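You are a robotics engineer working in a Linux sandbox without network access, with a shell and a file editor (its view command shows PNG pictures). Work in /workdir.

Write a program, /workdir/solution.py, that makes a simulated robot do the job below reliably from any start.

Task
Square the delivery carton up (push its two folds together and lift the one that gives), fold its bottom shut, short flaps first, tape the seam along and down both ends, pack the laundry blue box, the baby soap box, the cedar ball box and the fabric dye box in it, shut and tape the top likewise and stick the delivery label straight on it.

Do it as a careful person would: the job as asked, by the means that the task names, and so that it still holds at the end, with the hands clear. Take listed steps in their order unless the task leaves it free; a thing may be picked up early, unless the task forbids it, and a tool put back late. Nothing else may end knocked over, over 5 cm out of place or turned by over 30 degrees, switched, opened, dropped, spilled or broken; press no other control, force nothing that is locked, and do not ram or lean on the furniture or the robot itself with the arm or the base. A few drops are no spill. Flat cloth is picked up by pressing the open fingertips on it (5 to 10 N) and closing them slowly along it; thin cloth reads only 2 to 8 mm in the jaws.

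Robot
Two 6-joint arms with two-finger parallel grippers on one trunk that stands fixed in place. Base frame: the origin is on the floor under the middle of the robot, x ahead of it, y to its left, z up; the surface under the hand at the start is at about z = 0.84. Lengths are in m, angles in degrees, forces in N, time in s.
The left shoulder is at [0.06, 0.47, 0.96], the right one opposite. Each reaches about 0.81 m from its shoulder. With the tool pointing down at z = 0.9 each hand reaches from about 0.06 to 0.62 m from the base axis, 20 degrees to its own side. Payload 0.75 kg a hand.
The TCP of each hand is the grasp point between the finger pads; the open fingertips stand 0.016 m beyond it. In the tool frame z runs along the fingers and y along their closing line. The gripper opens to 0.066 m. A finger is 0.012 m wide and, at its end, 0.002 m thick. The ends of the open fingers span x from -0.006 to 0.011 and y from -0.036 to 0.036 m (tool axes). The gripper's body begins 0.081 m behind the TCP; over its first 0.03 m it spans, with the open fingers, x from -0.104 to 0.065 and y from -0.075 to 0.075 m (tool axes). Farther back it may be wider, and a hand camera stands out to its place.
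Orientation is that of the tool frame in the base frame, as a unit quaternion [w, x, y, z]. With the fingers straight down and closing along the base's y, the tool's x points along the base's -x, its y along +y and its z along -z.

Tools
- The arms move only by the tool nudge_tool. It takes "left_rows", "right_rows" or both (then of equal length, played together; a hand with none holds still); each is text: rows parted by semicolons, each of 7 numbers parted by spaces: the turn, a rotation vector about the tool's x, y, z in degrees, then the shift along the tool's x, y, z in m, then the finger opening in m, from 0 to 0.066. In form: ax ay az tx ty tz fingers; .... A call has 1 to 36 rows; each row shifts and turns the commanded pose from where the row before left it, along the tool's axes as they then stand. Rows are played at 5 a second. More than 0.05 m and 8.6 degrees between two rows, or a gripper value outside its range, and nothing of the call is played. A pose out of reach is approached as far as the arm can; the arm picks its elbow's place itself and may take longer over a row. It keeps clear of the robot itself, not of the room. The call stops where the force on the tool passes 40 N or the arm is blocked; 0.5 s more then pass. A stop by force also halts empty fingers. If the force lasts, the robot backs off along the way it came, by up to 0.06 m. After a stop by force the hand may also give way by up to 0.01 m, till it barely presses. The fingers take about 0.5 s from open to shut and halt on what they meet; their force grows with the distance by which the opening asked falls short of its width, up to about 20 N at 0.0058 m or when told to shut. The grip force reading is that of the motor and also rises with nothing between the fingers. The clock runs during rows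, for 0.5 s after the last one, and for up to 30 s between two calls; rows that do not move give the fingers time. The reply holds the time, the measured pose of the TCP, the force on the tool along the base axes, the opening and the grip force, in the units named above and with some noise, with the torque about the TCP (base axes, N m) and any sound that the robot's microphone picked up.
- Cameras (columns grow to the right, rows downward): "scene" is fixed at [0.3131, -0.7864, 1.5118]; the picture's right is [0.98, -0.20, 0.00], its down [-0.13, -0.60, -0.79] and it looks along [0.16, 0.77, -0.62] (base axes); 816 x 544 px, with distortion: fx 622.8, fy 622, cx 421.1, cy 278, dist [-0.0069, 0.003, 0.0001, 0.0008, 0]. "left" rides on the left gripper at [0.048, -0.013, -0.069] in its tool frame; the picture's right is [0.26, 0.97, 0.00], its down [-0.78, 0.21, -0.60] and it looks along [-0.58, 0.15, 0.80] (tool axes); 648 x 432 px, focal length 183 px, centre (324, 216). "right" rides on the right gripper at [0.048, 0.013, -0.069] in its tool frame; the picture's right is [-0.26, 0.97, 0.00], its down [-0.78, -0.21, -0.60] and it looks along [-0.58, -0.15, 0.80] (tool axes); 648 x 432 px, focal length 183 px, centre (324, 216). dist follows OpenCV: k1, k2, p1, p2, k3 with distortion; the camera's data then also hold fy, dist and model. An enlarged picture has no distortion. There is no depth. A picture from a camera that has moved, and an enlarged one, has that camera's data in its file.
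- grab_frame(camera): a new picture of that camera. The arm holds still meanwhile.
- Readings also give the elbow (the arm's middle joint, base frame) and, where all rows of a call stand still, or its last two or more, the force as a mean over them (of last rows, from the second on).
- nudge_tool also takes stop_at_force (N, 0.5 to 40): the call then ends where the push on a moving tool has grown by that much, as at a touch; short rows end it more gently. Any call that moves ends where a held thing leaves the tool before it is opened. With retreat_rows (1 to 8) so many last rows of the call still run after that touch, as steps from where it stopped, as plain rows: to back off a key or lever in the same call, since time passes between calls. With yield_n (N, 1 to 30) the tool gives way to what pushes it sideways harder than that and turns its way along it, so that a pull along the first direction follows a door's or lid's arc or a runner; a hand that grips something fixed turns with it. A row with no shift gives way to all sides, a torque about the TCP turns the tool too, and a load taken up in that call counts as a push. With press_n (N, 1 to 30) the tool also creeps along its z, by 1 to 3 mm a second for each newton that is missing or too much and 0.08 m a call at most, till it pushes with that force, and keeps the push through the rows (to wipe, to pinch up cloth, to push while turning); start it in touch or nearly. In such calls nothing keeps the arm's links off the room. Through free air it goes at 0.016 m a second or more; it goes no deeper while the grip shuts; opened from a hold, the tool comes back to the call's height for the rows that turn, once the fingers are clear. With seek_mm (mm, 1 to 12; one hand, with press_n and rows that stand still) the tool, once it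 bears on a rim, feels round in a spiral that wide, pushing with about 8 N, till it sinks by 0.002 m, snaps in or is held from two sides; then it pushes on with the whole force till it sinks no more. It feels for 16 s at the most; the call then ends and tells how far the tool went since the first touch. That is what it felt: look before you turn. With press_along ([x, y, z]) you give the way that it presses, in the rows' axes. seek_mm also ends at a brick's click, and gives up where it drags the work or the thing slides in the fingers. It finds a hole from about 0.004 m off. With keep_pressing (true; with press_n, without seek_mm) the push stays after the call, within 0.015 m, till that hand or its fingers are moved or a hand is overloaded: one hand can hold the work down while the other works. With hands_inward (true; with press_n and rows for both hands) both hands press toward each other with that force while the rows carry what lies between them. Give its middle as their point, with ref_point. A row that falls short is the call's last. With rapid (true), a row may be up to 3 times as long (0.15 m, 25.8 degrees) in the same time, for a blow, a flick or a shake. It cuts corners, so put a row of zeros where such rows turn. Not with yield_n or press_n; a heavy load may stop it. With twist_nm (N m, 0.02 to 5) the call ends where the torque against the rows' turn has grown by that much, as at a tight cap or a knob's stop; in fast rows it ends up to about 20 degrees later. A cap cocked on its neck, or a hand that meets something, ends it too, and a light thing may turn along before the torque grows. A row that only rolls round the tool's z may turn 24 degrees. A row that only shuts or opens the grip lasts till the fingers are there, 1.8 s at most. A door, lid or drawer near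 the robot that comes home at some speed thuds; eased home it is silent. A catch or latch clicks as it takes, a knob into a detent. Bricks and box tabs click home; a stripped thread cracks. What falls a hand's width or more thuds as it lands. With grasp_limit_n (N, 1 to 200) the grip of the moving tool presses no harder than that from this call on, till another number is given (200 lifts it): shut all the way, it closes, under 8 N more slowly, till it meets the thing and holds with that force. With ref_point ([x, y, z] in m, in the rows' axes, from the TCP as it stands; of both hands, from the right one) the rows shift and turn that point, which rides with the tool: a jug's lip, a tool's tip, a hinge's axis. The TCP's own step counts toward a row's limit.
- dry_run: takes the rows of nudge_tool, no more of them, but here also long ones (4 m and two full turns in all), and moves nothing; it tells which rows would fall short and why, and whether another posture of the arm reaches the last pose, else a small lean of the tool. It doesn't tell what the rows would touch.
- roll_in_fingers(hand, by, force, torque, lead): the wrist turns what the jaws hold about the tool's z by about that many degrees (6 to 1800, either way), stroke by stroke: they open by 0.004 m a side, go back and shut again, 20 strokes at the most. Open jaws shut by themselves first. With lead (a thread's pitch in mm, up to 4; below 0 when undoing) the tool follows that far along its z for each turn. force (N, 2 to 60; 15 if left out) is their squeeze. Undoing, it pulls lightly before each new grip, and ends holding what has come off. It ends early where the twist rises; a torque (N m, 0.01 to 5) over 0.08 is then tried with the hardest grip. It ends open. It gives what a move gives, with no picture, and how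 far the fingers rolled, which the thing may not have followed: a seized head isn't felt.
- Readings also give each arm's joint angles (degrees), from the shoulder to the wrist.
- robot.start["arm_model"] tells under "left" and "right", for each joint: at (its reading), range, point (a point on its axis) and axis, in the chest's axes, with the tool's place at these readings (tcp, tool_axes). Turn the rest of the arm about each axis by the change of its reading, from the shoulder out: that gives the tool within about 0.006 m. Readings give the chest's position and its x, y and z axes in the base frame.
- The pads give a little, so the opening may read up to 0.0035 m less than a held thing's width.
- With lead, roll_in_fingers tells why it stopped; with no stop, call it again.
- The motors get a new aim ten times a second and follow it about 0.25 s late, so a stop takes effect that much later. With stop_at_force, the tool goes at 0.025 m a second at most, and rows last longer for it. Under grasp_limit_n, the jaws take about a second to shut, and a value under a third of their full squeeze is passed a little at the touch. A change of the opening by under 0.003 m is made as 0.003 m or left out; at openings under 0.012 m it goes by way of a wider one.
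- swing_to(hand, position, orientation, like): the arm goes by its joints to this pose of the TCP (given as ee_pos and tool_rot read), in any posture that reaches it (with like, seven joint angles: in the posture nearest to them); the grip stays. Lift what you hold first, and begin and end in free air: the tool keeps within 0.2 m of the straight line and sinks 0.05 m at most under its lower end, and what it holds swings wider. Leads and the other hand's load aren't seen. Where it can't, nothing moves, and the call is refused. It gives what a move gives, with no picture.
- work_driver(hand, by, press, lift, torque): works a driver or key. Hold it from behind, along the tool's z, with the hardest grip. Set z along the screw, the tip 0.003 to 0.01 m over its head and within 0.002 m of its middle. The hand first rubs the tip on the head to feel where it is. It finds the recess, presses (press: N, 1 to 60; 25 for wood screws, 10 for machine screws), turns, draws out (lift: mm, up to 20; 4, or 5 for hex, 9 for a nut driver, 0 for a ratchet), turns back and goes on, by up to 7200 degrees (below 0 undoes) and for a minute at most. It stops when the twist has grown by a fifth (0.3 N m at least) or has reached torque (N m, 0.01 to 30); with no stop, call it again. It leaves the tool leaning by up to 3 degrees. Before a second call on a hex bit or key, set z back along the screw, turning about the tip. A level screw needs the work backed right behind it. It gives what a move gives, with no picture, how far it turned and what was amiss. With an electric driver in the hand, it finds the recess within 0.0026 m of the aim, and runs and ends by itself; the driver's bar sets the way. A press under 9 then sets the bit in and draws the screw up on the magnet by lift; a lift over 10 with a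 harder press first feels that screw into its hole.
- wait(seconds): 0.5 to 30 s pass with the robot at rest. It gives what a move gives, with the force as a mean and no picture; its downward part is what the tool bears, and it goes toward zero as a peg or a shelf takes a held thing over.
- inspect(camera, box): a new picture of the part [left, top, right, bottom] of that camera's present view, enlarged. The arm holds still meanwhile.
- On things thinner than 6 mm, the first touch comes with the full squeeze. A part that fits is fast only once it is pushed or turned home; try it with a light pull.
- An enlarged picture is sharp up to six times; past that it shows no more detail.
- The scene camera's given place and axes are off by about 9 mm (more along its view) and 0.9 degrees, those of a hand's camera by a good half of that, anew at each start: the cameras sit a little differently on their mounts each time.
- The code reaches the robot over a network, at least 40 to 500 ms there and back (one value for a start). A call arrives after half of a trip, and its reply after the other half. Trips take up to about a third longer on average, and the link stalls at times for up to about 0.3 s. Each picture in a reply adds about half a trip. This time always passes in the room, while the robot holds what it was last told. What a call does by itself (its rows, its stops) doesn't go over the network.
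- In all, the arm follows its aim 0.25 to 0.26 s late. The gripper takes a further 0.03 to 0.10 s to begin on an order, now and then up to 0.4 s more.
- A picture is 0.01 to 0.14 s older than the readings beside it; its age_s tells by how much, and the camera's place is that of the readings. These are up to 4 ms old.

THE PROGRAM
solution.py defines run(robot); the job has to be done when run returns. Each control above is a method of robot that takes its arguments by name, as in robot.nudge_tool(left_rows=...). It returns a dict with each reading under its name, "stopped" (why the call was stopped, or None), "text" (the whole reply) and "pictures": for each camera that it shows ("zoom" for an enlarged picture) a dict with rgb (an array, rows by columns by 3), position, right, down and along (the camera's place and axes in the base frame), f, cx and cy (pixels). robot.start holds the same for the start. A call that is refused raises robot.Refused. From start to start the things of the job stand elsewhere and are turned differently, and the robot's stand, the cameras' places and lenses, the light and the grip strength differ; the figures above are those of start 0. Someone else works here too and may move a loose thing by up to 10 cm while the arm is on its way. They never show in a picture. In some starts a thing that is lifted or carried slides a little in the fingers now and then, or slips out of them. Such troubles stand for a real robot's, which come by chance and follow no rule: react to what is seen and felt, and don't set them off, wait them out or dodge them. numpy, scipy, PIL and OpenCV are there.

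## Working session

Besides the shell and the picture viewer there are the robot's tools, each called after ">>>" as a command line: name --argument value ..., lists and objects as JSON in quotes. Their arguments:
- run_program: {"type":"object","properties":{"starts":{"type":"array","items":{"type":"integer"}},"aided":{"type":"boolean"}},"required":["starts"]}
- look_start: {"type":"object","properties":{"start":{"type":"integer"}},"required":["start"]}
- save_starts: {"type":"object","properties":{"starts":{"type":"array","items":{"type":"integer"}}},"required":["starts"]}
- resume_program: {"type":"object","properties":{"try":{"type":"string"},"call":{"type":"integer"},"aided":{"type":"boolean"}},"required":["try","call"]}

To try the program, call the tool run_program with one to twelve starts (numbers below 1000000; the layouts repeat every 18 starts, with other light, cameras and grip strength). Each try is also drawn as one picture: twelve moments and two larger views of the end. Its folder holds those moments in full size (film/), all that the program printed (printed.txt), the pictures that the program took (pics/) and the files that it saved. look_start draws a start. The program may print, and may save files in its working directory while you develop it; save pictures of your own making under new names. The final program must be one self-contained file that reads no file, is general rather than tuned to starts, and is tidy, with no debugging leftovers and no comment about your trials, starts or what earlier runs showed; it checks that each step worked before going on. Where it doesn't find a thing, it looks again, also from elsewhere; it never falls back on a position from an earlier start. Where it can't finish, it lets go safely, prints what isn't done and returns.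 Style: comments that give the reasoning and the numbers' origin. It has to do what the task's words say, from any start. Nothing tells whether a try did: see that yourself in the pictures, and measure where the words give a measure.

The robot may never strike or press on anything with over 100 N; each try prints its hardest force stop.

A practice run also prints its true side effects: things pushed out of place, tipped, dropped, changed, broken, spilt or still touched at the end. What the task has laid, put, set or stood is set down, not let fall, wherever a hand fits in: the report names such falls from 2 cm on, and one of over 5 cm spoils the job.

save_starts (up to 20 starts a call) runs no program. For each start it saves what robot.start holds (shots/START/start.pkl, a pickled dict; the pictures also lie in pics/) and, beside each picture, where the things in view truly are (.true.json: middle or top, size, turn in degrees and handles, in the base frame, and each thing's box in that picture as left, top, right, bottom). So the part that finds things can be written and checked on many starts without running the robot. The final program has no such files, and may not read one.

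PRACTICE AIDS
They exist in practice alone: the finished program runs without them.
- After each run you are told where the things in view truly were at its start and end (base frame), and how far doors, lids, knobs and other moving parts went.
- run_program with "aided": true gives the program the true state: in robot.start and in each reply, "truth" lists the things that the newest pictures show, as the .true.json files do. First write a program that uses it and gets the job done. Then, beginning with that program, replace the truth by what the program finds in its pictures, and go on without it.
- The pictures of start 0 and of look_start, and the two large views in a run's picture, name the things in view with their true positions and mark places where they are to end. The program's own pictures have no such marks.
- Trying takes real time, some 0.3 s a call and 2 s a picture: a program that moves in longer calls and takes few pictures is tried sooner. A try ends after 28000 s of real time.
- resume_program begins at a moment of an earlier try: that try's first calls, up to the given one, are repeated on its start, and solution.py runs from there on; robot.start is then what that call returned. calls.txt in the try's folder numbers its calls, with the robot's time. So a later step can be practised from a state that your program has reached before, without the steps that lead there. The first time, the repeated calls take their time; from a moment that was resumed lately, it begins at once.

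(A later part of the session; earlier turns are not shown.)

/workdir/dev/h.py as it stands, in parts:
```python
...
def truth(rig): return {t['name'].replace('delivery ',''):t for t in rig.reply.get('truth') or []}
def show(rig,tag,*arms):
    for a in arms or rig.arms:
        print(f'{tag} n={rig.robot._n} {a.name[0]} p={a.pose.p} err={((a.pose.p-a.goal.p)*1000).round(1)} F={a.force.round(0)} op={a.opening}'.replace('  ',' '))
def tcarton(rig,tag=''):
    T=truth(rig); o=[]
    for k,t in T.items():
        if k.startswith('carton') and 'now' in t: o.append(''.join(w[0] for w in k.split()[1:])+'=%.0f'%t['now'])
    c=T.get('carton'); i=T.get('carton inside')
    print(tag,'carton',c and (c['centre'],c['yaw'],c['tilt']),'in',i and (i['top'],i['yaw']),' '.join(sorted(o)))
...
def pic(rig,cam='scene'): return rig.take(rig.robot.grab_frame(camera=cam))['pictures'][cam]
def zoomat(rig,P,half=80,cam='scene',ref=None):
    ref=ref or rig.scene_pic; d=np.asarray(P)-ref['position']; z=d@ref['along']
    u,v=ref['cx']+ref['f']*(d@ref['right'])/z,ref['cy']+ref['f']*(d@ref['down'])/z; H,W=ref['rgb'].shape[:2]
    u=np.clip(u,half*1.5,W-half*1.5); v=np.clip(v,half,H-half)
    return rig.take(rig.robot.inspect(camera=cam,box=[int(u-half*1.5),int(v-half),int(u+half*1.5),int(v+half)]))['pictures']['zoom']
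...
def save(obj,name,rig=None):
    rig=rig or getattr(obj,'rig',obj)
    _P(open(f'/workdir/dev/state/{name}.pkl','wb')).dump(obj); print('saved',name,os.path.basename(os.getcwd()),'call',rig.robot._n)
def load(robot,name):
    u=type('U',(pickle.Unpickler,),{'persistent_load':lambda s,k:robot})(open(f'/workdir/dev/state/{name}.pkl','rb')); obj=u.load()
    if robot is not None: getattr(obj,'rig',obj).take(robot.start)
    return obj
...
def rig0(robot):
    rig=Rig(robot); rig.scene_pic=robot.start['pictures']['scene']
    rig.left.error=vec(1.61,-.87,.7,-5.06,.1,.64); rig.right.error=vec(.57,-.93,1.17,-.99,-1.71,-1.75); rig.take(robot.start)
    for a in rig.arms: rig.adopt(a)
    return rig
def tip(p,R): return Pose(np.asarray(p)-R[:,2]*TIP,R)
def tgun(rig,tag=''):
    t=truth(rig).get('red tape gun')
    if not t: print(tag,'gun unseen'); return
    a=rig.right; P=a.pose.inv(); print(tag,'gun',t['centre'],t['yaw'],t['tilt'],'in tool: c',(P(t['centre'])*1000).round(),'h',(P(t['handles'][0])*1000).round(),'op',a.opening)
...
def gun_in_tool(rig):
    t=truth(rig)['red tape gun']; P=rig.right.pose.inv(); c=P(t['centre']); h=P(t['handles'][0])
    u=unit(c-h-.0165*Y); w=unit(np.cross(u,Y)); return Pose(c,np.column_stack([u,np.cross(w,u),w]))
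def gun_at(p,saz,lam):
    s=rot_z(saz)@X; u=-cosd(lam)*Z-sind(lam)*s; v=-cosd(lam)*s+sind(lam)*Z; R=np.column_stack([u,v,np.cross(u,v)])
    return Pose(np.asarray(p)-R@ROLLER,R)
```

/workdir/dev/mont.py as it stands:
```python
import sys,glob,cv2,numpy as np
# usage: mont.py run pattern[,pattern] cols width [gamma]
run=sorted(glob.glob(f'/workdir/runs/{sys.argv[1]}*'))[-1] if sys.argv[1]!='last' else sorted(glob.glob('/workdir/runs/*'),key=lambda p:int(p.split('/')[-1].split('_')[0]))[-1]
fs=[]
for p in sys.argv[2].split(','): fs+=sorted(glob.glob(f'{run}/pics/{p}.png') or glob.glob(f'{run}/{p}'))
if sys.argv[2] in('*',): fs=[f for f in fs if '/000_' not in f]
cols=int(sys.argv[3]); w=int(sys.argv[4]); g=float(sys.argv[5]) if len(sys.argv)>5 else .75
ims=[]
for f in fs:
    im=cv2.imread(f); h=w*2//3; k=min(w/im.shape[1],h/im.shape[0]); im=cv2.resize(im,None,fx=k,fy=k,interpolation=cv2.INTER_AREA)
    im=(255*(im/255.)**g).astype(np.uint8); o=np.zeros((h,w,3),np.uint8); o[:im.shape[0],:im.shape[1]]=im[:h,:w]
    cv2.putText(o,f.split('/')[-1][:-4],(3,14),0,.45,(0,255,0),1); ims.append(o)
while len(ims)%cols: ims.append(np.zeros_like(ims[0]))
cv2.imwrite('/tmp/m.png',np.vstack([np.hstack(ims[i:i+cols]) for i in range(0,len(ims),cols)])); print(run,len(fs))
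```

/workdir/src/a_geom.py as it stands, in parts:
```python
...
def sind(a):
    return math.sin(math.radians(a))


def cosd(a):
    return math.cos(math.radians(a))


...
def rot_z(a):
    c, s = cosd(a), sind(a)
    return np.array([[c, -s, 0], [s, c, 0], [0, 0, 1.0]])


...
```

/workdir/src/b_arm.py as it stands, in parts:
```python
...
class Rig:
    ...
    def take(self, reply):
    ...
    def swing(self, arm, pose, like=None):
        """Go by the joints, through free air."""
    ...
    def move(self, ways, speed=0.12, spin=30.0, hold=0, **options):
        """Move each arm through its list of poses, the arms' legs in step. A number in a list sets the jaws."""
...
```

>>> resume_program --try "018_start0" --call 25 --aided true

```text
start 0: the program ran to its end; ended at 65 s after 21 calls; force stops 0; side effects: pc carton left bottom is still touched; pc gun is still touched; picture: runs/019_start0/film.png
truly, at the start (base frame, m): laundry blue box middle [0.439, 0.193, 0.869], turned -89.0 degrees; delivery carton inside top [0.4, -0.115, 0.918], turned -90.0 degrees; baby soap box middle [0.442, 0.083, 0.868], turned -89.0 degrees; cedar ball box middle [0.354, 0.191, 0.87], turned -89.0 degrees; fabric dye box middle [0.357, 0.081, 0.867], turned -89.0 degrees; delivery label middle [0.566, 0.141, 0.926], turned -89.0 degrees; delivery carton left bottom flap middle [0.36, -0.08, 0.848], turned to 0.0 degrees (shut 90.0, open 0.0); goods board middle [0.486, 0.139, 0.845], turned -89.0 degrees; delivery carton front bottom flap middle [0.356, -0.115, 0.842], turned to 0.0 degrees (shut 90.0, open 0.0); delivery carton left wall middle [0.445, -0.08, 0.848], turned to 2.0 degrees (shut 90.0, open 0.0); delivery carton back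 bottom flap middle [0.356, -0.265, 0.851], turned to 0.0 degrees (shut 90.0, open 0.0); label feeder middle [0.592, 0.142, 0.888], turned -89.0 degrees; delivery carton right bottom flap middle [0.36, -0.3, 0.844], turned to -0.0 degrees (shut 90.0, open 0.0); delivery carton back wall middle [0.445, -0.265, 0.851], turned to 178.0 degrees (shut 90.0, open 0.0); delivery carton left top flap middle [0.53, -0.08, 0.848], turned to 0.0 degrees (shut 90.0, open 0.0); delivery carton front top flap middle [0.534, -0.115, 0.842], turned to 0.0 degrees (shut 90.0, open 0.0)
truly, at the end (base frame, m): delivery carton middle [0.448, -0.12, 0.842], turned -90.0 degrees; laundry blue box middle [0.439, 0.193, 0.869], turned -89.0 degrees; baby soap box middle [0.442, 0.083, 0.868], turned -89.0 degrees; cedar ball box middle [0.354, 0.191, 0.87], turned -89.0 degrees; delivery label middle [0.566, 0.141, 0.926], turned -89.0 degrees; delivery carton left bottom flap middle [0.363, -0.085, 0.848], turned to 0.5 degrees (shut 90.0, open 0.0); delivery carton front bottom flap middle [0.359, -0.12, 0.842], turned to -0.0 degrees (shut 90.0, open 0.0); red tape gun middle [0.405, -0.215, 1.049], turned -33.0 degrees; delivery carton left wall middle [0.448, -0.085, 0.848], turned to 2.0 degrees (shut 90.0, open 0.0); delivery carton left top flap middle [0.533, -0.085, 0.848], turned to 0.0 degrees (shut 90.0, open 0.0); delivery carton front top flap middle [0.537, -0.12, 0.842], turned to 0.0 degrees (shut 90.0, open 0.0); delivery carton back bottom flap middle [0.36, -0.27, 0.851], turned to 0.0 degrees (shut 90.0, open 0.0); goods board middle [0.486, 0.139, 0.845], turned -89.0 degrees; delivery carton back wall middle [0.449, -0.27, 0.851], turned to 178.0 degrees (shut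 90.0, open 0.0); delivery carton right bottom flap middle [0.364, -0.305, 0.844], turned to -0.0 degrees (shut 90.0, open 0.0); delivery carton right wall middle [0.449, -0.305, 0.844], turned to 2.0 degrees (shut 90.0, open 0.0)
truly, parts that move: delivery carton left bottom flap turns from 90 (shut) to 0 (open) degrees: 0 at the start, 0 to 0.5 on the way, 0.5 at the end; delivery carton front bottom flap turns from 90 (shut) to 0 (open) degrees: 0 at the start, -0.1 to 0 on the way, -0 at the end; delivery carton left wall turns from 90 (shut) to 0 (open) degrees: 2 at the start, 2 to 2 on the way, 2 at the end; delivery carton back bottom flap turns from 90 (shut) to 0 (open) degrees: 0 at the start, 0 to 0 on the way, 0 at the end; delivery carton right bottom flap turns from 90 (shut) to 0 (open) degrees: -0 at the start, -0 to -0 on the way, -0 at the end; delivery carton back wall turns from 90 (shut) to 0 (open) degrees: 178 at the start, 178 to 178 on the way, 178 at the end; delivery carton left top flap turns from 90 (shut) to 0 (open) degrees: 0 at the start, 0 to 0 on the way, 0 at the end; delivery carton front top flap turns from 90 (shut) to 0 (open) degrees: 0 at the start, 0 to 0 on the way, 0 at the end
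[-0.073  0.019 -0.027] [[-0.98   0.018 -0.199]
 [ 0.018  1.     0.   ]
 [ 0.199 -0.004 -0.98 ]]
 gun [0.526, -0.288, 1.023] -32.0 87 in tool: c [-75.  19. -28.] h [ 17.   1. -45.] op 0.0138
saved tape_flat 019_start0 call 9
0.002 n=10 r p=[ 0.505 -0.227 1.066] err=[ 0.2 -1.  3.1] F=[1. 1. 3.] op=0.0138
 gun [0.526, -0.288, 1.015] -32.0 87 in tool: c [-75.  19. -27.] h [ 17.   2. -46.] op 0.0138
['red tape gun'] []
-0.002 n=11 r p=[ 0.505 -0.228 1.063] err=[ 0.7 -1.4 4.5] F=[2. 1. 3.] op=0.0138
 gun [0.527, -0.288, 1.013] -32.0 87 in tool: c [-74.  19. -27.] h [ 18.   1. -45.] op 0.0138
['red tape gun'] []
-0.006 n=12 r p=[ 0.505 -0.227 1.062] err=[ 1.2 -0.9 7.3] F=[3. 1. 5.] op=0.0138
 gun [0.528, -0.288, 1.012] -31.0 87 in tool: c [-75.  19. -28.] h [ 18.   1. -46.] op 0.0138
['red tape gun'] []
0.03 n=14 r p=[ 0.479 -0.21  1.061] err=[1. 1. 6.8] F=[15. 2. -4.] op=0.0138
 gun [0.502, -0.271, 1.012] -31.0 87 in tool: c [-74.  19. -28.] h [ 18.   1. -46.] op 0.0138
['red tape gun'] []
 carton None in ([0.404, -0.12, 0.918], -90.0) bbf=0 btf=1 bw=178 fbf=-0 ftf=0 lbf=0 ltf=0 lw=2
0.07 n=16 r p=[ 0.444 -0.191 1.06 ] err=[-0.1 0.5 6.1] F=[14. 4. -3.] op=0.0138
 gun [0.467, -0.25, 1.012] -31.0 87 in tool: c [-73.  18. -27.] h [ 19.   1. -45.] op 0.0138
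['red tape gun'] []
 carton None in ([0.404, -0.12, 0.918], -90.0) bbf=0 btf=0 bw=178 fbf=-0 ftf=0 lbf=0 ltf=0 lw=2
0.12 n=18 r p=[ 0.4  -0.166 1.061] err=[-0.4 0.4 6.5] F=[12. 4. -2.] op=0.0138
 gun [0.423, -0.225, 1.013] -31.0 87 in tool: c [-72.  19. -27.] h [ 19.   2. -45.] op 0.0138
['red tape gun'] []
 carton None in ([0.404, -0.12, 0.918], -90.0) bbf=0 bw=178 fbf=-0 ftf=0 lbf=0 ltf=0 lw=2 rbf=-0
lift n=20 r p=[ 0.383 -0.156 1.097] err=[ 0.4 0.6 -3.3] F=[ 3. -1. -13.] op=0.0138
 gun [0.405, -0.215, 1.049] -33.0 86 in tool: c [-72.  20. -26.] h [ 20.   1. -45.] op 0.0138
['red tape gun'] []
saved tape_flat2 019_start0 call 22
```

```bash
cd /workdir; python3 dev/mont.py last '*' 3 600 0.8
```

```text
/workdir/runs/019_start0 7
```

View /tmp/m.png

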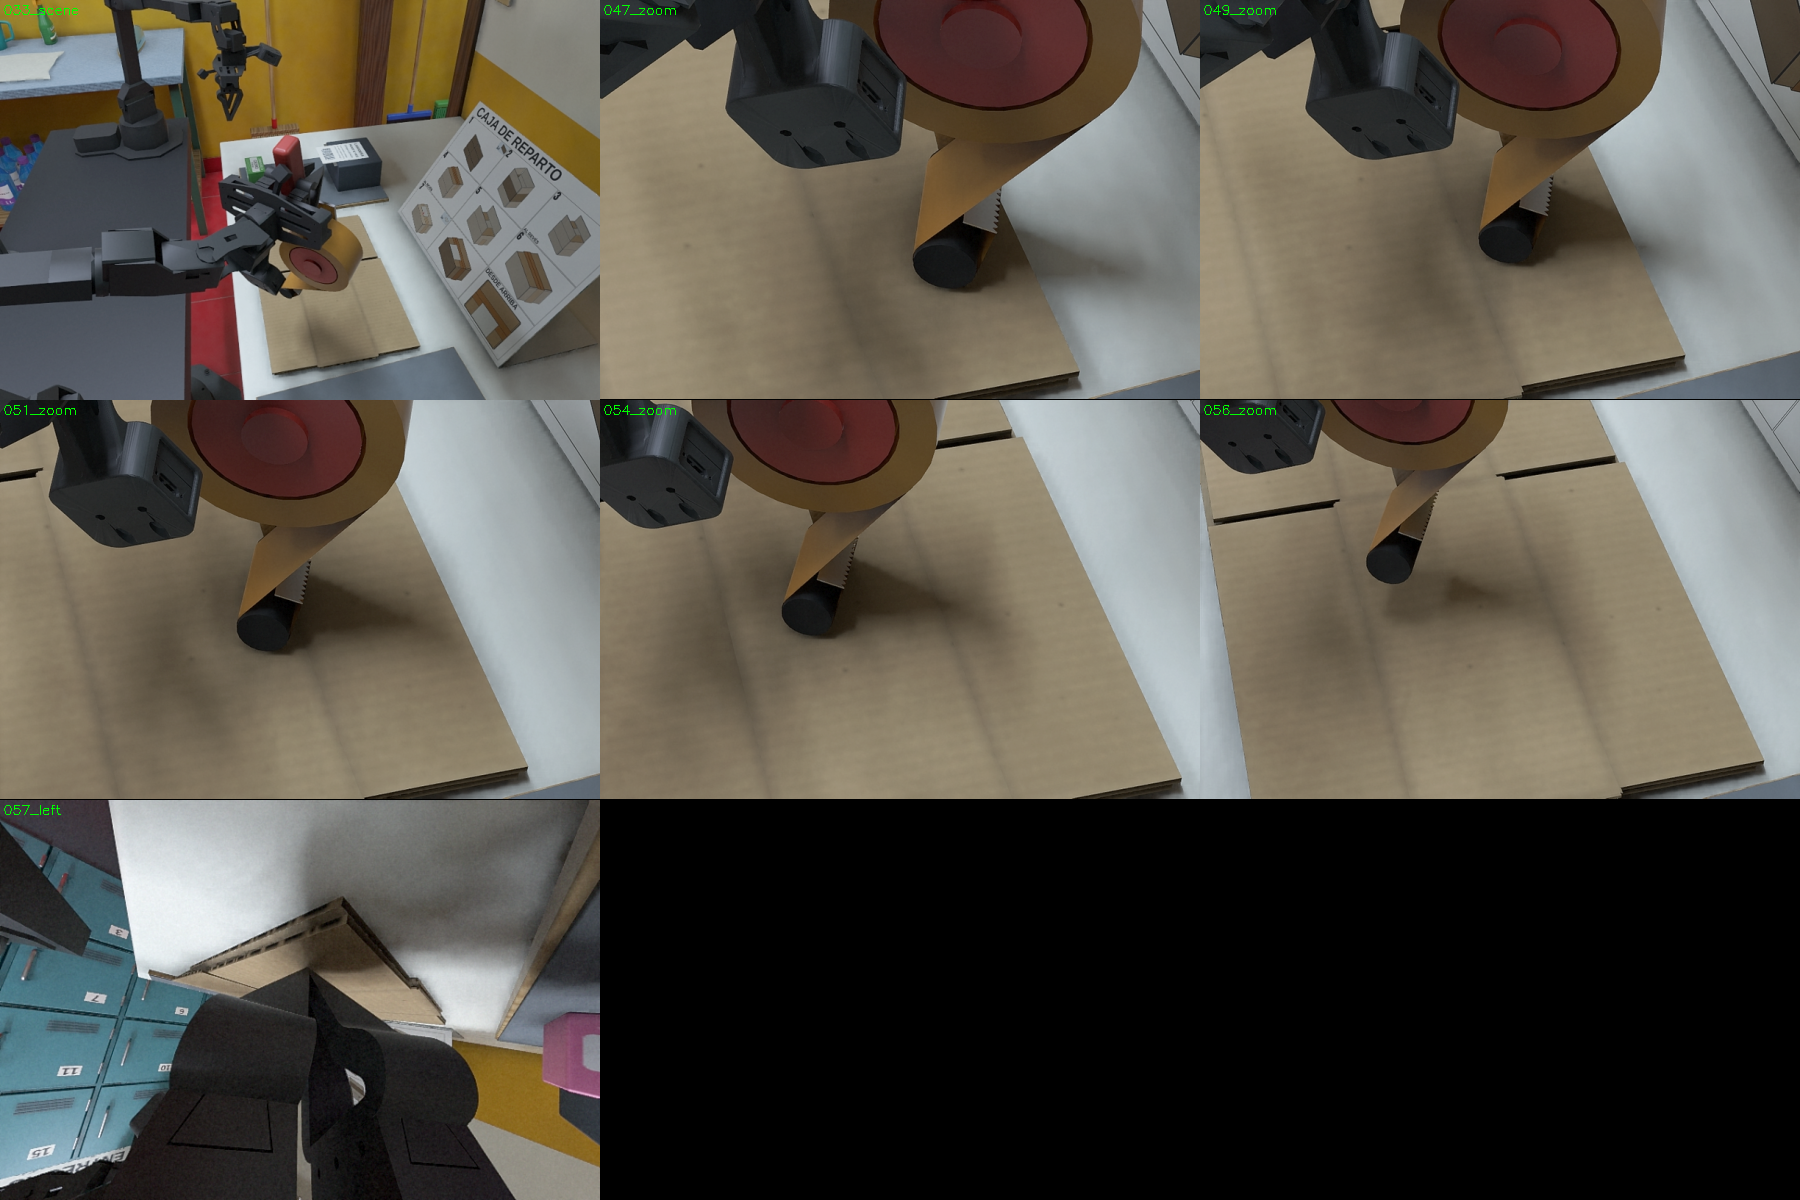

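```bash
cd /workdir; sed -n 24,36p runs/019_start0/calls.txt; cat > solution.py <<'E'
import sys; sys.path.insert(0,'/workdir/dev')
from h import *
def run(robot):
    g=load(robot,'tape_flat'); L,R=g.arms
    G=gun_in_tool(g); T=lambda p,lam:gun_at(p,150,lam)*G.inv()
    s=rot_z(150)@X; p=vec(.55,-.30,.8525+.0125)
    def look(tag): show(g,tag,R); tgun(g)
    for lam,d,p in ((30,.02,vec(.55,-.30,.865)),(0,.012,vec(.50,-.33,.865)),(50,.012,vec(.48,-.27,.865)),(-25,.012,vec(.45,-.33,.865))):
        g.move({R:[T(p+.03*Z,lam)]}); g.move({R:T(p-d*Z,lam)},speed=.03,hold=5); look(f'{lam} down')
        g.move({R:T(p-d*Z+.06*s,lam)},speed=.03); look('rolled'); zoomat(g,p+.03*s,50)
        g.move({R:T(p+.03*Z+.06*s,lam)},speed=.05); zoomat(g,p+.03*s,50)
E
```

```text
24 43.2 s nudge_tool
25 43.3 s grab_frame
26 45.6 s swing_to
27 46.8 s nudge_tool
28 48.2 s nudge_tool
29 50.0 s nudge_tool
30 51.7 s nudge_tool
31 52.4 s nudge_tool
32 53.2 s nudge_tool
33 54.0 s nudge_tool
34 55.0 s nudge_tool
35 55.8 s nudge_tool
36 56.6 s nudge_tool
```

>>> resume_program --try "019_start0" --call 33 --aided true

```text
start 0: the program crashed; ended at 78 s after 14 calls; force stops 0; side effects: pc carton left bottom is still touched; pc gun is still touched; picture: runs/020_start0/film.png
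truly, at the start (base frame, m): laundry blue box middle [0.439, 0.193, 0.869], turned -89.0 degrees; delivery carton inside top [0.4, -0.115, 0.918], turned -90.0 degrees; baby soap box middle [0.442, 0.083, 0.868], turned -89.0 degrees; cedar ball box middle [0.354, 0.191, 0.87], turned -89.0 degrees; fabric dye box middle [0.357, 0.081, 0.867], turned -89.0 degrees; delivery label middle [0.566, 0.141, 0.926], turned -89.0 degrees; delivery carton left bottom flap middle [0.36, -0.08, 0.848], turned to 0.0 degrees (shut 90.0, open 0.0); goods board middle [0.486, 0.139, 0.845], turned -89.0 degrees; delivery carton front bottom flap middle [0.356, -0.115, 0.842], turned to 0.0 degrees (shut 90.0, open 0.0); delivery carton left wall middle [0.445, -0.08, 0.848], turned to 2.0 degrees (shut 90.0, open 0.0); delivery carton back bottom flap middle [0.356, -0.265, 0.851], turned to 0.0 degrees (shut 90.0, open 0.0); label feeder middle [0.592, 0.142, 0.888], turned -89.0 degrees; delivery carton right bottom flap middle [0.36, -0.3, 0.844], turned to -0.0 degrees (shut 90.0, open 0.0); delivery carton back wall middle [0.445, -0.265, 0.851], turned to 178.0 degrees (shut 90.0, open 0.0); delivery carton left top flap middle [0.53, -0.08, 0.848], turned to 0.0 degrees (shut 90.0, open 0.0); delivery carton front top flap middle [0.534, -0.115, 0.842], turned to 0.0 degrees (shut 90.0, open 0.0)
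truly, at the end (base frame, m): laundry blue box middle [0.439, 0.193, 0.869], turned -89.0 degrees; delivery carton inside top [0.404, -0.12, 0.918], turned -90.0 degrees; baby soap box middle [0.442, 0.083, 0.868], turned -89.0 degrees; cedar ball box middle [0.354, 0.191, 0.87], turned -89.0 degrees; fabric dye box middle [0.357, 0.081, 0.867], turned -89.0 degrees; delivery label middle [0.566, 0.141, 0.926], turned -89.0 degrees; delivery carton left bottom flap middle [0.363, -0.085, 0.848], turned to 0.4 degrees (shut 90.0, open 0.0); delivery carton front bottom flap middle [0.359, -0.12, 0.842], turned to -0.0 degrees (shut 90.0, open 0.0); red tape gun middle [0.412, -0.23, 0.991], turned -32.0 degrees; delivery carton left wall middle [0.448, -0.085, 0.848], turned to 2.0 degrees (shut 90.0, open 0.0); delivery carton left top flap middle [0.533, -0.085, 0.848], turned to 0.0 degrees (shut 90.0, open 0.0); delivery carton back bottom flap middle [0.36, -0.27, 0.851], turned to 0.0 degrees (shut 90.0, open 0.0); delivery carton front top flap middle [0.537, -0.12, 0.842], turned to 0.1 degrees (shut 90.0, open 0.0); delivery carton back wall middle [0.449, -0.27, 0.851], turned to 178.0 degrees (shut 90.0, open 0.0); delivery carton right bottom flap middle [0.364, -0.305, 0.844], turned to -0.0 degrees (shut 90.0, open 0.0); goods board middle [0.486, 0.139, 0.845], turned -89.0 degrees
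truly, parts that move: delivery carton left bottom flap turns from 90 (shut) to 0 (open) degrees: 0 at the start, 0 to 0.5 on the way, 0.4 at the end; delivery carton front bottom flap turns from 90 (shut) to 0 (open) degrees: 0 at the start, -0.1 to 0 on the way, -0 at the end; delivery carton left wall turns from 90 (shut) to 0 (open) degrees: 2 at the start, 2 to 2 on the way, 2 at the end; delivery carton back bottom flap turns from 90 (shut) to 0 (open) degrees: 0 at the start, 0 to 0 on the way, 0 at the end; delivery carton right bottom flap turns from 90 (shut) to 0 (open) degrees: -0 at the start, -0 to -0 on the way, -0 at the end; delivery carton back wall turns from 90 (shut) to 0 (open) degrees: 178 at the start, 178 to 178 on the way, 178 at the end; delivery carton left top flap turns from 90 (shut) to 0 (open) degrees: 0 at the start, 0 to 0 on the way, 0 at the end; delivery carton front top flap turns from 90 (shut) to 0 (open) degrees: 0 at the start, 0 to 0.1 on the way, 0.1 at the end
30 down n=3 r p=[ 0.506 -0.227 1.056] err=[ 1.6 -1.3 14. ] F=[ 2. 1. 10.] op=0.0138
 gun [0.531, -0.288, 1.009] -29.0 88 in tool: c [-74.  20. -28.] h [ 17.   0. -46.] op 0.0138
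rolled n=4 r p=[ 0.452 -0.196 1.056] err=[ 0.4 -0.5 13.5] F=[12. 3. 1.] op=0.0139
 gun [0.479, -0.256, 1.01] -29.0 88 in tool: c [-73.  21. -27.] h [ 18.   0. -45.] op 0.0139
0 down n=9 r p=[ 0.549 -0.311 1.075] err=[ 0.5 -0.8 12.3] F=[ 4. 0. 11.] op=0.0138
 gun [0.543, -0.356, 1.005] -170.0 90 in tool: c [-75.  19. -30.] h [ 17.   2. -46.] op 0.0138
rolled n=10 r p=[ 0.496 -0.281 1.074] err=[ 0.1 -1.2 11.9] F=[14. -2. 3.] op=0.0138
 gun [0.491, -0.327, 1.006] -119.0 89 in tool: c [-74.  19. -30.] h [ 18.   2. -45.] op 0.0138
50 down n=15 r p=[ 0.378 -0.163 1.016] err=[-1.8 1.1 4.6] F=[2. 1. 8.] op=0.0138
 gun [0.412, -0.23, 0.991] -32.0 86 in tool: c [-71.  20. -29.] h [ 20.   0. -44.] op 0.0138
Traceback (most recent call last):
  File "solution.py", line 10, in run
    g.move({R:T(p-d*Z+.06*s,lam)},speed=.03); look('rolled'); zoomat(g,p+.03*s,50)
    ~~~~~~^^^^^^^^^^^^^^^^^^^^^^^^^^^^^^^^^^
  File "/workdir/src/b_arm.py", line 226, in move
    steps = [{arm: self.rows(arm, [paths[arm][min(k, len(paths[arm]) - 1)]]) for arm in ways}
                   ~~~~~~~~~^^^^^^^^^^^^^^^^^^^^^^^^^^^^^^^^^^^^^^^^^^^^^^^^
  File "/workdir/src/b_arm.py", line 191, in rows
    raise Trouble(f'the {arm.name} hand cannot reach {pose.p.round(3)}')
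a_geom.Trouble: the right hand cannot reach [ 0.338 -0.14   1.012]
```

```bash
cd /workdir; python3 dev/mont.py last '*zoom' 4 450 0.8
```

```text
/workdir/runs/020_start0 4
```

View /tmp/m.png

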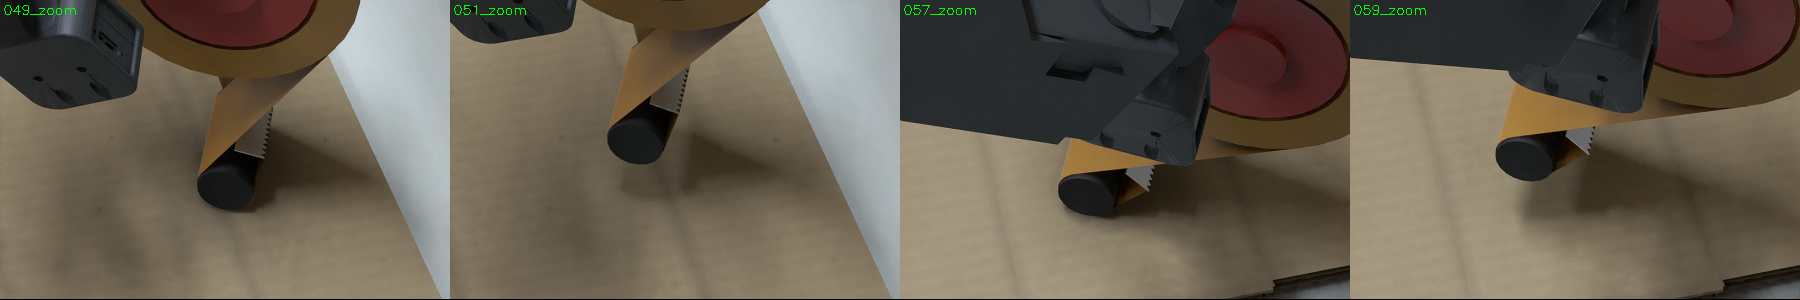

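```bash
cd /workdir; cat > solution.py <<'E'
import sys; sys.path.insert(0,'/workdir/dev')
from h import *
def run(robot):
    g=load(robot,'tape_flat'); L,R=g.arms
    G=gun_in_tool(g); T=lambda p,lam:gun_at(p,180,lam)*G.inv()
    s=-X; RL=aim(-70,45,0); a=vec(.345,-.025,.8495)
    g.move({L:[L.goal+.03*Z,tip(a+.02*Z,RL),tip(a-.012*Z,RL)]},speed=.05)
    def look(tag): show(g,tag,R); tgun(g); tcarton(g); print([l for l in g.reply['text'].split('\n') if not l.startswith(('left','right','chest','t:'))])
    lam,d,p =20,.012,vec(.46,-.087,.8625)
    g.move({R:[R.goal+.03*Z,T(p+.03*Z,lam)]}); save(g,'tape_flat3'); g.move({R:T(p-d*Z,lam)},speed=.03,hold=5); look(f'{lam} down'); zoomat(g,p,50)
    for k in (.03,.07):
        g.move({R:T(p-d*Z+k*s,lam)},speed=.03); look('rolled'); zoomat(g,p+.03*s,50)
    g.move({R:T(p+.03*Z+.07*s,lam)},speed=.05); zoomat(g,p+.03*s,50); look('up'); pic(g,'left'); pic(g)
E
```

```text
(no output)
```

>>> resume_program --try "019_start0" --call 33 --aided true

```text
start 0: the program ran to its end; ended at 69 s after 12 calls; force stops 0; side effects: pc carton left bottom is still touched; pc gun is still touched; picture: runs/021_start0/film.png
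truly, at the start (base frame, m): laundry blue box middle [0.439, 0.193, 0.869], turned -89.0 degrees; delivery carton inside top [0.4, -0.115, 0.918], turned -90.0 degrees; baby soap box middle [0.442, 0.083, 0.868], turned -89.0 degrees; cedar ball box middle [0.354, 0.191, 0.87], turned -89.0 degrees; fabric dye box middle [0.357, 0.081, 0.867], turned -89.0 degrees; delivery label middle [0.566, 0.141, 0.926], turned -89.0 degrees; delivery carton left bottom flap middle [0.36, -0.08, 0.848], turned to 0.0 degrees (shut 90.0, open 0.0); goods board middle [0.486, 0.139, 0.845], turned -89.0 degrees; delivery carton front bottom flap middle [0.356, -0.115, 0.842], turned to 0.0 degrees (shut 90.0, open 0.0); delivery carton left wall middle [0.445, -0.08, 0.848], turned to 2.0 degrees (shut 90.0, open 0.0); delivery carton back bottom flap middle [0.356, -0.265, 0.851], turned to 0.0 degrees (shut 90.0, open 0.0); label feeder middle [0.592, 0.142, 0.888], turned -89.0 degrees; delivery carton right bottom flap middle [0.36, -0.3, 0.844], turned to -0.0 degrees (shut 90.0, open 0.0); delivery carton back wall middle [0.445, -0.265, 0.851], turned to 178.0 degrees (shut 90.0, open 0.0); delivery carton left top flap middle [0.53, -0.08, 0.848], turned to 0.0 degrees (shut 90.0, open 0.0); delivery carton front top flap middle [0.534, -0.115, 0.842], turned to 0.0 degrees (shut 90.0, open 0.0)
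truly, at the end (base frame, m): delivery carton middle [0.45, -0.122, 0.842], turned -90.0 degrees; delivery carton inside top [0.406, -0.122, 0.919], turned -90.0 degrees; fabric dye box middle [0.357, 0.081, 0.867], turned -89.0 degrees; delivery label middle [0.566, 0.141, 0.926], turned -89.0 degrees; delivery carton left bottom flap middle [0.365, -0.087, 0.848], turned to 0.4 degrees (shut 90.0, open 0.0); red tape gun middle [0.387, -0.084, 1.04], turned -3.0 degrees; delivery carton front bottom flap middle [0.361, -0.122, 0.842], turned to -0.1 degrees (shut 90.0, open 0.0); delivery carton left wall middle [0.45, -0.087, 0.848], turned to 2.0 degrees (shut 90.0, open 0.0); delivery carton left top flap middle [0.535, -0.087, 0.848], turned to 0.0 degrees (shut 90.0, open 0.0); goods board middle [0.486, 0.139, 0.845], turned -89.0 degrees; delivery carton front top flap middle [0.539, -0.122, 0.842], turned to 0.0 degrees (shut 90.0, open 0.0); delivery carton back bottom flap middle [0.362, -0.272, 0.851], turned to 0.0 degrees (shut 90.0, open 0.0); delivery carton back wall middle [0.45, -0.272, 0.851], turned to 178.0 degrees (shut 90.0, open 0.0); delivery carton right bottom flap middle [0.366, -0.307, 0.845], turned to -0.0 degrees (shut 90.0, open 0.0); label feeder middle [0.592, 0.142, 0.888], turned -89.0 degrees; delivery carton right wall middle [0.45, -0.307, 0.845], turned to 2.0 degrees (shut 90.0, open 0.0)
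truly, parts that move: delivery carton left bottom flap turns from 90 (shut) to 0 (open) degrees: 0 at the start, 0 to 0.5 on the way, 0.4 at the end; delivery carton front bottom flap turns from 90 (shut) to 0 (open) degrees: 0 at the start, -0.1 to 0 on the way, -0.1 at the end; delivery carton left wall turns from 90 (shut) to 0 (open) degrees: 2 at the start, 2 to 2 on the way, 2 at the end; delivery carton back bottom flap turns from 90 (shut) to 0 (open) degrees: 0 at the start, 0 to 0 on the way, 0 at the end; delivery carton right bottom flap turns from 90 (shut) to 0 (open) degrees: -0 at the start, -0 to -0 on the way, -0 at the end; delivery carton back wall turns from 90 (shut) to 0 (open) degrees: 178 at the start, 178 to 178 on the way, 178 at the end; delivery carton left top flap turns from 90 (shut) to 0 (open) degrees: 0 at the start, 0 to 0 on the way, 0 at the end; delivery carton front top flap turns from 90 (shut) to 0 (open) degrees: 0 at the start, 0 to 0 on the way, 0 at the end
saved tape_flat3 021_start0 call 3
20 down n=4 r p=[ 0.415 -0.044 1.07 ] err=[-3.2 1.4 12.2] F=[1. 2. 9.] op=0.0138
 gun [0.457, -0.084, 1.012] -1.0 88 in tool: c [-75.  19. -28.] h [ 17.   2. -44.] op 0.0138
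 carton ([0.45, -0.122, 0.842], -90.0, 0) in None bbf=0 bw=178 fbf=-0 lbf=0 ltf=0 lw=2 rbf=-0
[]
rolled n=6 r p=[ 0.387 -0.045 1.068] err=[-1.  0.5 10.4] F=[13. 8. -1.] op=0.0138
 gun [0.43, -0.085, 1.012] -2.0 88 in tool: c [-74.  19. -27.] h [ 17.   1. -44.] op 0.0138
 carton ([0.45, -0.122, 0.842], -90.0, 0) in ([0.406, -0.122, 0.918], -90.0) bbf=0 bw=178 fbf=-0 ftf=0 lbf=0 ltf=0 lw=2
[]
rolled n=8 r p=[ 0.347 -0.045 1.068] err=[-1.1 0.5 10. ] F=[12. 7. 0.] op=0.0138
 gun [0.39, -0.084, 1.012] -1.0 88 in tool: c [-74.  20. -27.] h [ 18.   1. -44.] op 0.0138
 carton ([0.45, -0.122, 0.842], -90.0, 0) in ([0.406, -0.122, 0.918], -90.0) bbf=0 bw=178 fbf=-0 ftf=0 lbf=0 ltf=0 lw=2
[]
up n=11 r p=[ 0.346 -0.043 1.097] err=[-2.3 2. -2.8] F=[ 1.  1. -13.] op=0.0137
 gun [0.387, -0.084, 1.04] -3.0 87 in tool: c [-74.  20. -27.] h [ 18.   3. -45.] op 0.0137
 carton ([0.45, -0.122, 0.842], -90.0, 0) in ([0.406, -0.122, 0.919], -90.0) bbf=0 bw=178 fbf=-0 ftf=0 lbf=0 ltf=0 lw=2
['5.41 times; it has an f, cx and cy of its own']
```

```bash
cd /workdir; python3 dev/mont.py last '*zoom,*left,*scene' 4 450 0.8
```

```text
/workdir/runs/021_start0 6
```

View /tmp/m.png

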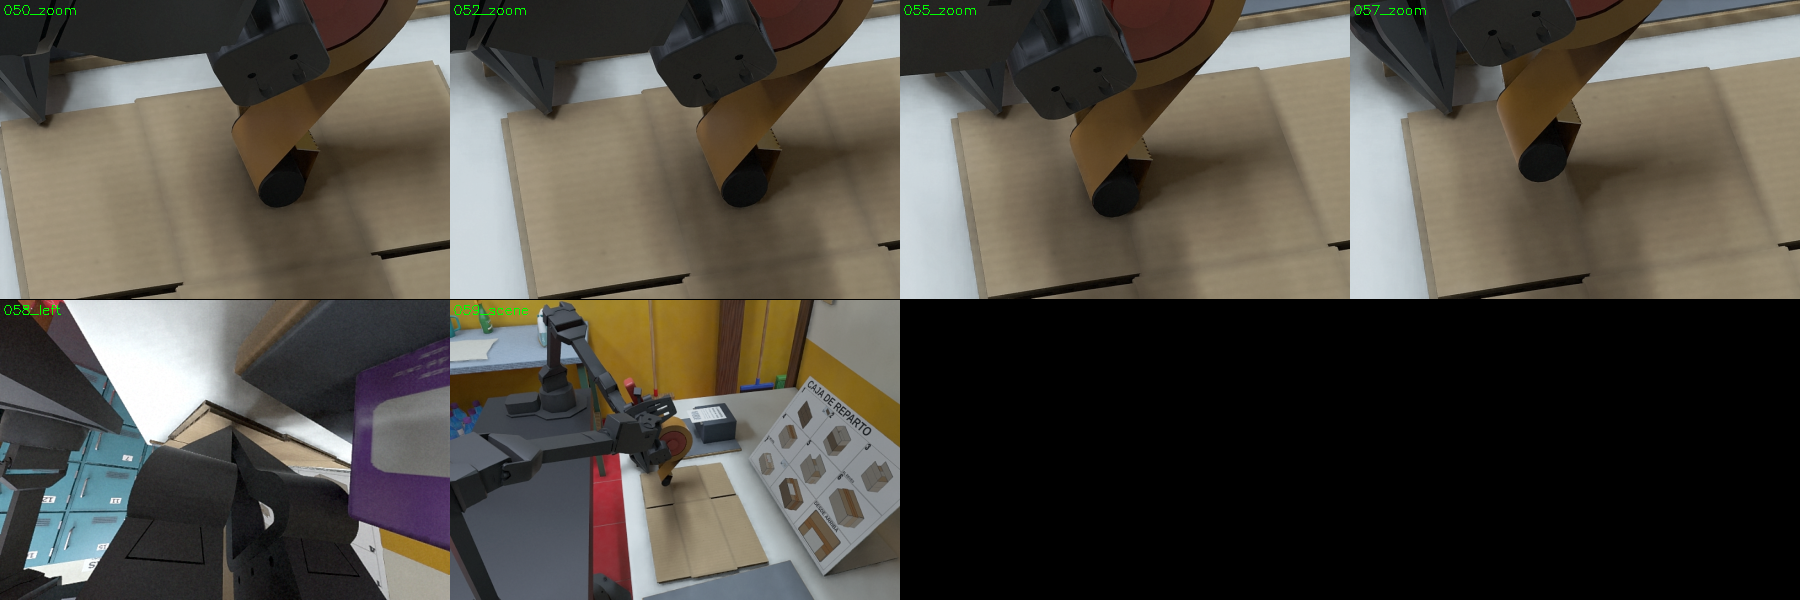

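```bash
cd /workdir
cat > solution.py <<'E'
import sys; sys.path.insert(0,'/workdir/dev')
from h import *
def run(robot):
    g=rig0(robot); L,R=g.arms
    RL=aim(-8,48,90); RR=aim(90,68)
    a=vec(.312,-.05,.8465); b=vec(.41,-.386,.842)
    g.swing(R,tip(b+.1*Z,RR)); g.swing(L,tip(a+.1*Z,RL))
    g.move({L:(tip(a+.02*Z,RL),0.0),R:(tip(b+.03*Z,RR),0.0)})
    g.move({L:tip(a,RL),R:tip(b,RR)},speed=.04)
    g.move({L:tip(a+.012*X,RL)},speed=.03)
    g.move({L:tip(a+.012*X-.012*Z,RL),R:tip(b+.018*Y,RR)},speed=.03); tcarton(g)
    def RRa(a): return aim(90,np.interp(a,[45,90,150],[68,40,45]))
    def at(a,dy=0): return tip((.42,-.225+dy-.143*cosd(a),.8415+.143*sind(a)),RRa(a))
    g.move({R:[at(a) for a in np.arange(0,75.1,5)]},speed=.08); tcarton(g)
    g.move({R:at(75,-.06),L:L.goal-.06*Y},speed=.05); show(g,'shift'); pic(g); tcarton(g)
    g.move({R:[at(a,-.06) for a in np.arange(75,145.1,5)]},speed=.08); show(g,'over'); pic(g); tcarton(g)
    g.move({R:[at(a,-.06) for a in np.arange(145,70,-5)]},speed=.08); tcarton(g)
    g.move({R:R.goal+vec(0,-.03,.08),L:[L.goal+.015*Z,L.goal+vec(-.03,0,.04),L.goal+vec(-.08,.1,.2)]}); pic(g); tcarton(g)
    save(g,'square')
    for k,t in truth(g).items():
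        if 'carton' in k: print({x:y for x,y in t.items() if x not in('box','moves','shut_open')})
E
```

```text
(no output)
```

>>> run_program --starts '[0]' --aided true

```text
start 0: the program ran to its end; ended at 26 s after 14 calls; force stops 0; side effects: none; picture: runs/022_start0/film.png
truly, at the start (base frame, m): laundry blue box middle [0.439, 0.193, 0.869], turned -89.0 degrees; delivery carton inside top [0.4, -0.115, 0.918], turned -90.0 degrees; baby soap box middle [0.442, 0.083, 0.868], turned -89.0 degrees; cedar ball box middle [0.354, 0.191, 0.87], turned -89.0 degrees; fabric dye box middle [0.357, 0.081, 0.867], turned -89.0 degrees; delivery label middle [0.566, 0.141, 0.926], turned -89.0 degrees; delivery carton left bottom flap middle [0.36, -0.08, 0.848], turned to 0.0 degrees (shut 90.0, open 0.0); goods board middle [0.486, 0.139, 0.845], turned -89.0 degrees; delivery carton front bottom flap middle [0.356, -0.115, 0.842], turned to 0.0 degrees (shut 90.0, open 0.0); delivery carton left wall middle [0.445, -0.08, 0.848], turned to 2.0 degrees (shut 90.0, open 0.0); delivery carton back bottom flap middle [0.356, -0.265, 0.851], turned to 0.0 degrees (shut 90.0, open 0.0); label feeder middle [0.592, 0.142, 0.888], turned -89.0 degrees; delivery carton right bottom flap middle [0.36, -0.3, 0.844], turned to -0.0 degrees (shut 90.0, open 0.0); delivery carton back wall middle [0.445, -0.265, 0.851], turned to 178.0 degrees (shut 90.0, open 0.0); delivery carton left top flap middle [0.53, -0.08, 0.848], turned to 0.0 degrees (shut 90.0, open 0.0); delivery carton front top flap middle [0.534, -0.115, 0.842], turned to 0.0 degrees (shut 90.0, open 0.0)
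truly, at the end (base frame, m): laundry blue box middle [0.439, 0.193, 0.869], turned -89.0 degrees; delivery carton inside top [0.42, -0.103, 0.919], turned -81.0 degrees; baby soap box middle [0.442, 0.083, 0.868], turned -89.0 degrees; cedar ball box middle [0.354, 0.191, 0.87], turned -89.0 degrees; fabric dye box middle [0.357, 0.081, 0.867], turned -89.0 degrees; delivery label middle [0.566, 0.141, 0.926], turned -89.0 degrees; delivery carton back bottom flap middle [0.397, -0.247, 0.903], turned to -0.0 degrees (shut 90.0, open 0.0); delivery carton right bottom flap middle [0.407, -0.287, 0.871], turned to 0.8 degrees (shut 90.0, open 0.0); delivery carton back wall middle [0.485, -0.233, 0.903], turned to 157.7 degrees (shut 90.0, open 0.0); red tape gun middle [0.463, -0.471, 0.88], turned 4.0 degrees; delivery carton right wall middle [0.491, -0.275, 0.87], turned to 22.3 degrees (shut 90.0, open 0.0); delivery carton left bottom flap middle [0.373, -0.069, 0.874], turned to 0.1 degrees (shut 90.0, open 0.0); tape gun board middle [0.463, -0.473, 0.845], turned -86.0 degrees; delivery carton back top flap middle [0.573, -0.22, 0.903], turned to -0.0 degrees (shut 90.0, open 0.0); delivery carton front bottom flap middle [0.376, -0.11, 0.842], turned to -0.1 degrees (shut 90.0, open 0.0); delivery carton right top flap middle [0.575, -0.261, 0.87], turned to -0.0 degrees (shut 90.0, open 0.0)
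truly, parts that move: delivery carton left bottom flap turns from 90 (shut) to 0 (open) degrees: 0 at the start, 0 to 0.1 on the way, 0.1 at the end; delivery carton front bottom flap turns from 90 (shut) to 0 (open) degrees: 0 at the start, -0.1 to 0 on the way, -0.1 at the end; delivery carton left wall turns from 90 (shut) to 0 (open) degrees: 2 at the start, 2 to 73.9 on the way, 22.3 at the end; delivery carton back bottom flap turns from 90 (shut) to 0 (open) degrees: 0 at the start, 0 to 0 on the way, -0 at the end; delivery carton right bottom flap turns from 90 (shut) to 0 (open) degrees: -0 at the start, -0 to 0.8 on the way, 0.8 at the end; delivery carton back wall turns from 90 (shut) to 0 (open) degrees: 178 at the start, 106.1 to 178 on the way, 157.7 at the end; delivery carton left top flap turns from 90 (shut) to 0 (open) degrees: 0 at the start, 0 to 0 on the way, 0 at the end; delivery carton front top flap turns from 90 (shut) to 0 (open) degrees: 0 at the start, 0 to 0.1 on the way, 0.1 at the end
 carton None in ([0.404, -0.116, 0.919], -91.0) bbf=0 bw=178 fbf=-0 lbf=0 lw=2 rbf=-0 rtf=-0 rw=2
 carton None in ([0.413, -0.109, 0.919], -86.0) bbf=0 btf=0 bw=106 fbf=-0 lbf=0 ltf=0 lw=74 rbf=-0 rtf=-0 rw=74
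shift n=9 l p=[ 0.317 -0.106 0.857] err=[ 3.6 2.8 10.2] F=[-6. 26. 11.] op=0.0
shift n=9 r p=[ 0.421 -0.332 0.991] err=[ 1.1 0.4 -0.9] F=[12. 1. -2.] op=0.0
 carton None in ([0.42, -0.103, 0.919], -81.0) bbf=-0 bw=158 fbf=-0 lbf=0 lw=22 rbf=1 rtf=-0 rw=22
over n=11 l p=[ 0.317 -0.107 0.856] err=[ 3.5 1. 10. ] F=[-4. 18. 7.] op=0.0
over n=11 r p=[ 0.42 -0.178 0.935] err=[ 0.3 1.4 -0.1] F=[-12. -5.  2.] op=0.0
 carton None in ([0.42, -0.103, 0.919], -81.0) bbf=-0 btf=-0 bw=158 fbf=-0 ftf=0 lbf=0 lw=22 rbf=1 rtf=-0 rw=22
 carton None in ([0.42, -0.103, 0.919], -81.0) bbf=-0 bw=158 fbf=-0 lbf=0 lw=22 rbf=1 rtf=-0 rw=22
 carton None in ([0.42, -0.103, 0.919], -81.0) bbf=-0 btf=-0 bw=158 fbf=-0 lbf=0 rbf=1 rtf=-0 rw=22
saved square 022_start0 call 15
{'name': 'delivery carton inside', 'top': [0.42, -0.103, 0.919], 'size': [0.208, 0.138], 'yaw': -81.0}
{'name': 'delivery carton back bottom flap', 'centre': [0.397, -0.247, 0.903], 'handles': [[0.373, -0.287, 0.903]], 'axis': [0.15, -0.99, 0.0], 'pivot': [0.435, -0.241, 0.903], 'now': -0.0}
{'name': 'delivery carton right bottom flap', 'centre': [0.407, -0.287, 0.871], 'handles': [[0.375, -0.27, 0.862]], 'axis': [-0.14, 0.91, -0.38], 'pivot': [0.445, -0.282, 0.87], 'now': 0.8}
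{'name': 'delivery carton back wall', 'centre': [0.485, -0.233, 0.903], 'axis': [-0.99, -0.15, 0.0], 'pivot': [0.502, -0.342, 0.901], 'now': 157.7}
{'name': 'delivery carton right wall', 'centre': [0.491, -0.275, 0.87], 'axis': [-0.99, -0.15, 0.0], 'pivot': [0.481, -0.205, 0.844], 'now': 22.3}
{'name': 'delivery carton left bottom flap', 'centre': [0.373, -0.069, 0.874], 'handles': [[0.347, -0.095, 0.883]], 'axis': [0.14, -0.91, 0.38], 'pivot': [0.411, -0.063, 0.874], 'now': 0.1}
{'name': 'delivery carton back top flap', 'centre': [0.573, -0.22, 0.903], 'handles': [[0.602, -0.215, 0.903]], 'axis': [-0.15, 0.99, 0.0], 'pivot': [0.535, -0.226, 0.903], 'now': -0.0}
{'name': 'delivery carton front bottom flap', 'centre': [0.376, -0.11, 0.842], 'handles': [[0.341, -0.079, 0.842]], 'axis': [-0.15, 0.99, 0.0], 'pivot': [0.414, -0.104, 0.842], 'now': -0.1}
{'name': 'delivery carton right top flap', 'centre': [0.575, -0.261, 0.87], 'handles': [[0.605, -0.257, 0.87]], 'axis': [0.14, -0.91, 0.38], 'pivot': [0.538, -0.267, 0.87], 'now': -0.0}
```

```bash
cd /workdir; python3 dev/mont.py last '*' 3 560 0.8
```

```text
/workdir/runs/022_start0 3
```

View /tmp/m.png

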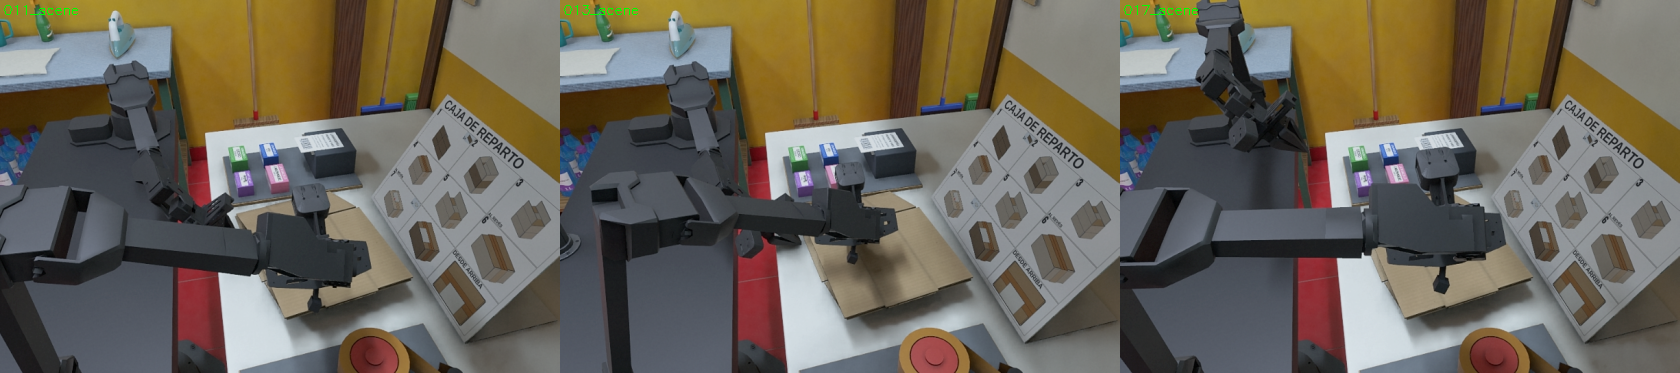

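```bash
cd /workdir; cat > solution.py <<'E'
import sys; sys.path.insert(0,'/workdir/dev')
from h import *
def run(robot):
    g=load(robot,'sq45'); L,R=g.arms
    RL=L.goal.R; a=vec(.324,-.10,.8465)
    g.move({L:[tip(a+.004*Z,RL)]},speed=.04); tcarton(g,'let go')
    g.move({L:[tip(a+.006*Z+.028*X,RL),tip(a-.012*Z+.028*X,RL)]},speed=.04); tcarton(g,'deep')
    def RRa(a): return aim(90,np.interp(a,[45,90,150],[68,40,45]))
    def at(a,dy=0): return tip((.42,-.225+dy-.143*cosd(a),.8415+.143*sind(a)),RRa(a))
    g.move({R:at(45,-.004)}); g.move({R:at(45,-.064),L:L.goal-.06*Y},speed=.04); show(g,'shift'); pic(g); tcarton(g); save(g,'sqdeep')
    yc=truth(g)['carton inside']['top'][1]; dy=yc+.115
    cur=45
    for top,dwell in ((60,0),(90,0),(90,20),(110,0),(125,0),(140,0),(150,0)):
        g.move({R:[at(a,dy) for a in np.linspace(cur,top,2+int(abs(top-cur)/5))]},speed=.1); o=[top,dwell,truth(g)['carton right wall']['now']]
        if dwell: g.take(robot.wait(seconds=dwell))
        cur=top
        while cur>12:
            nxt=max(cur-20,10); g.move({R:[at(a,dy) for a in np.linspace(cur,nxt,5)]},speed=.1); cur=nxt
            th=180-truth(g)['carton back wall']['now']; o.append((cur,round(th,1)))
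            if th>cur+9: break
        g.take(robot.wait(seconds=5)); print(o,180-truth(g)['carton back wall']['now'])
    tcarton(g); pic(g)
E
```

```text
(no output)
```

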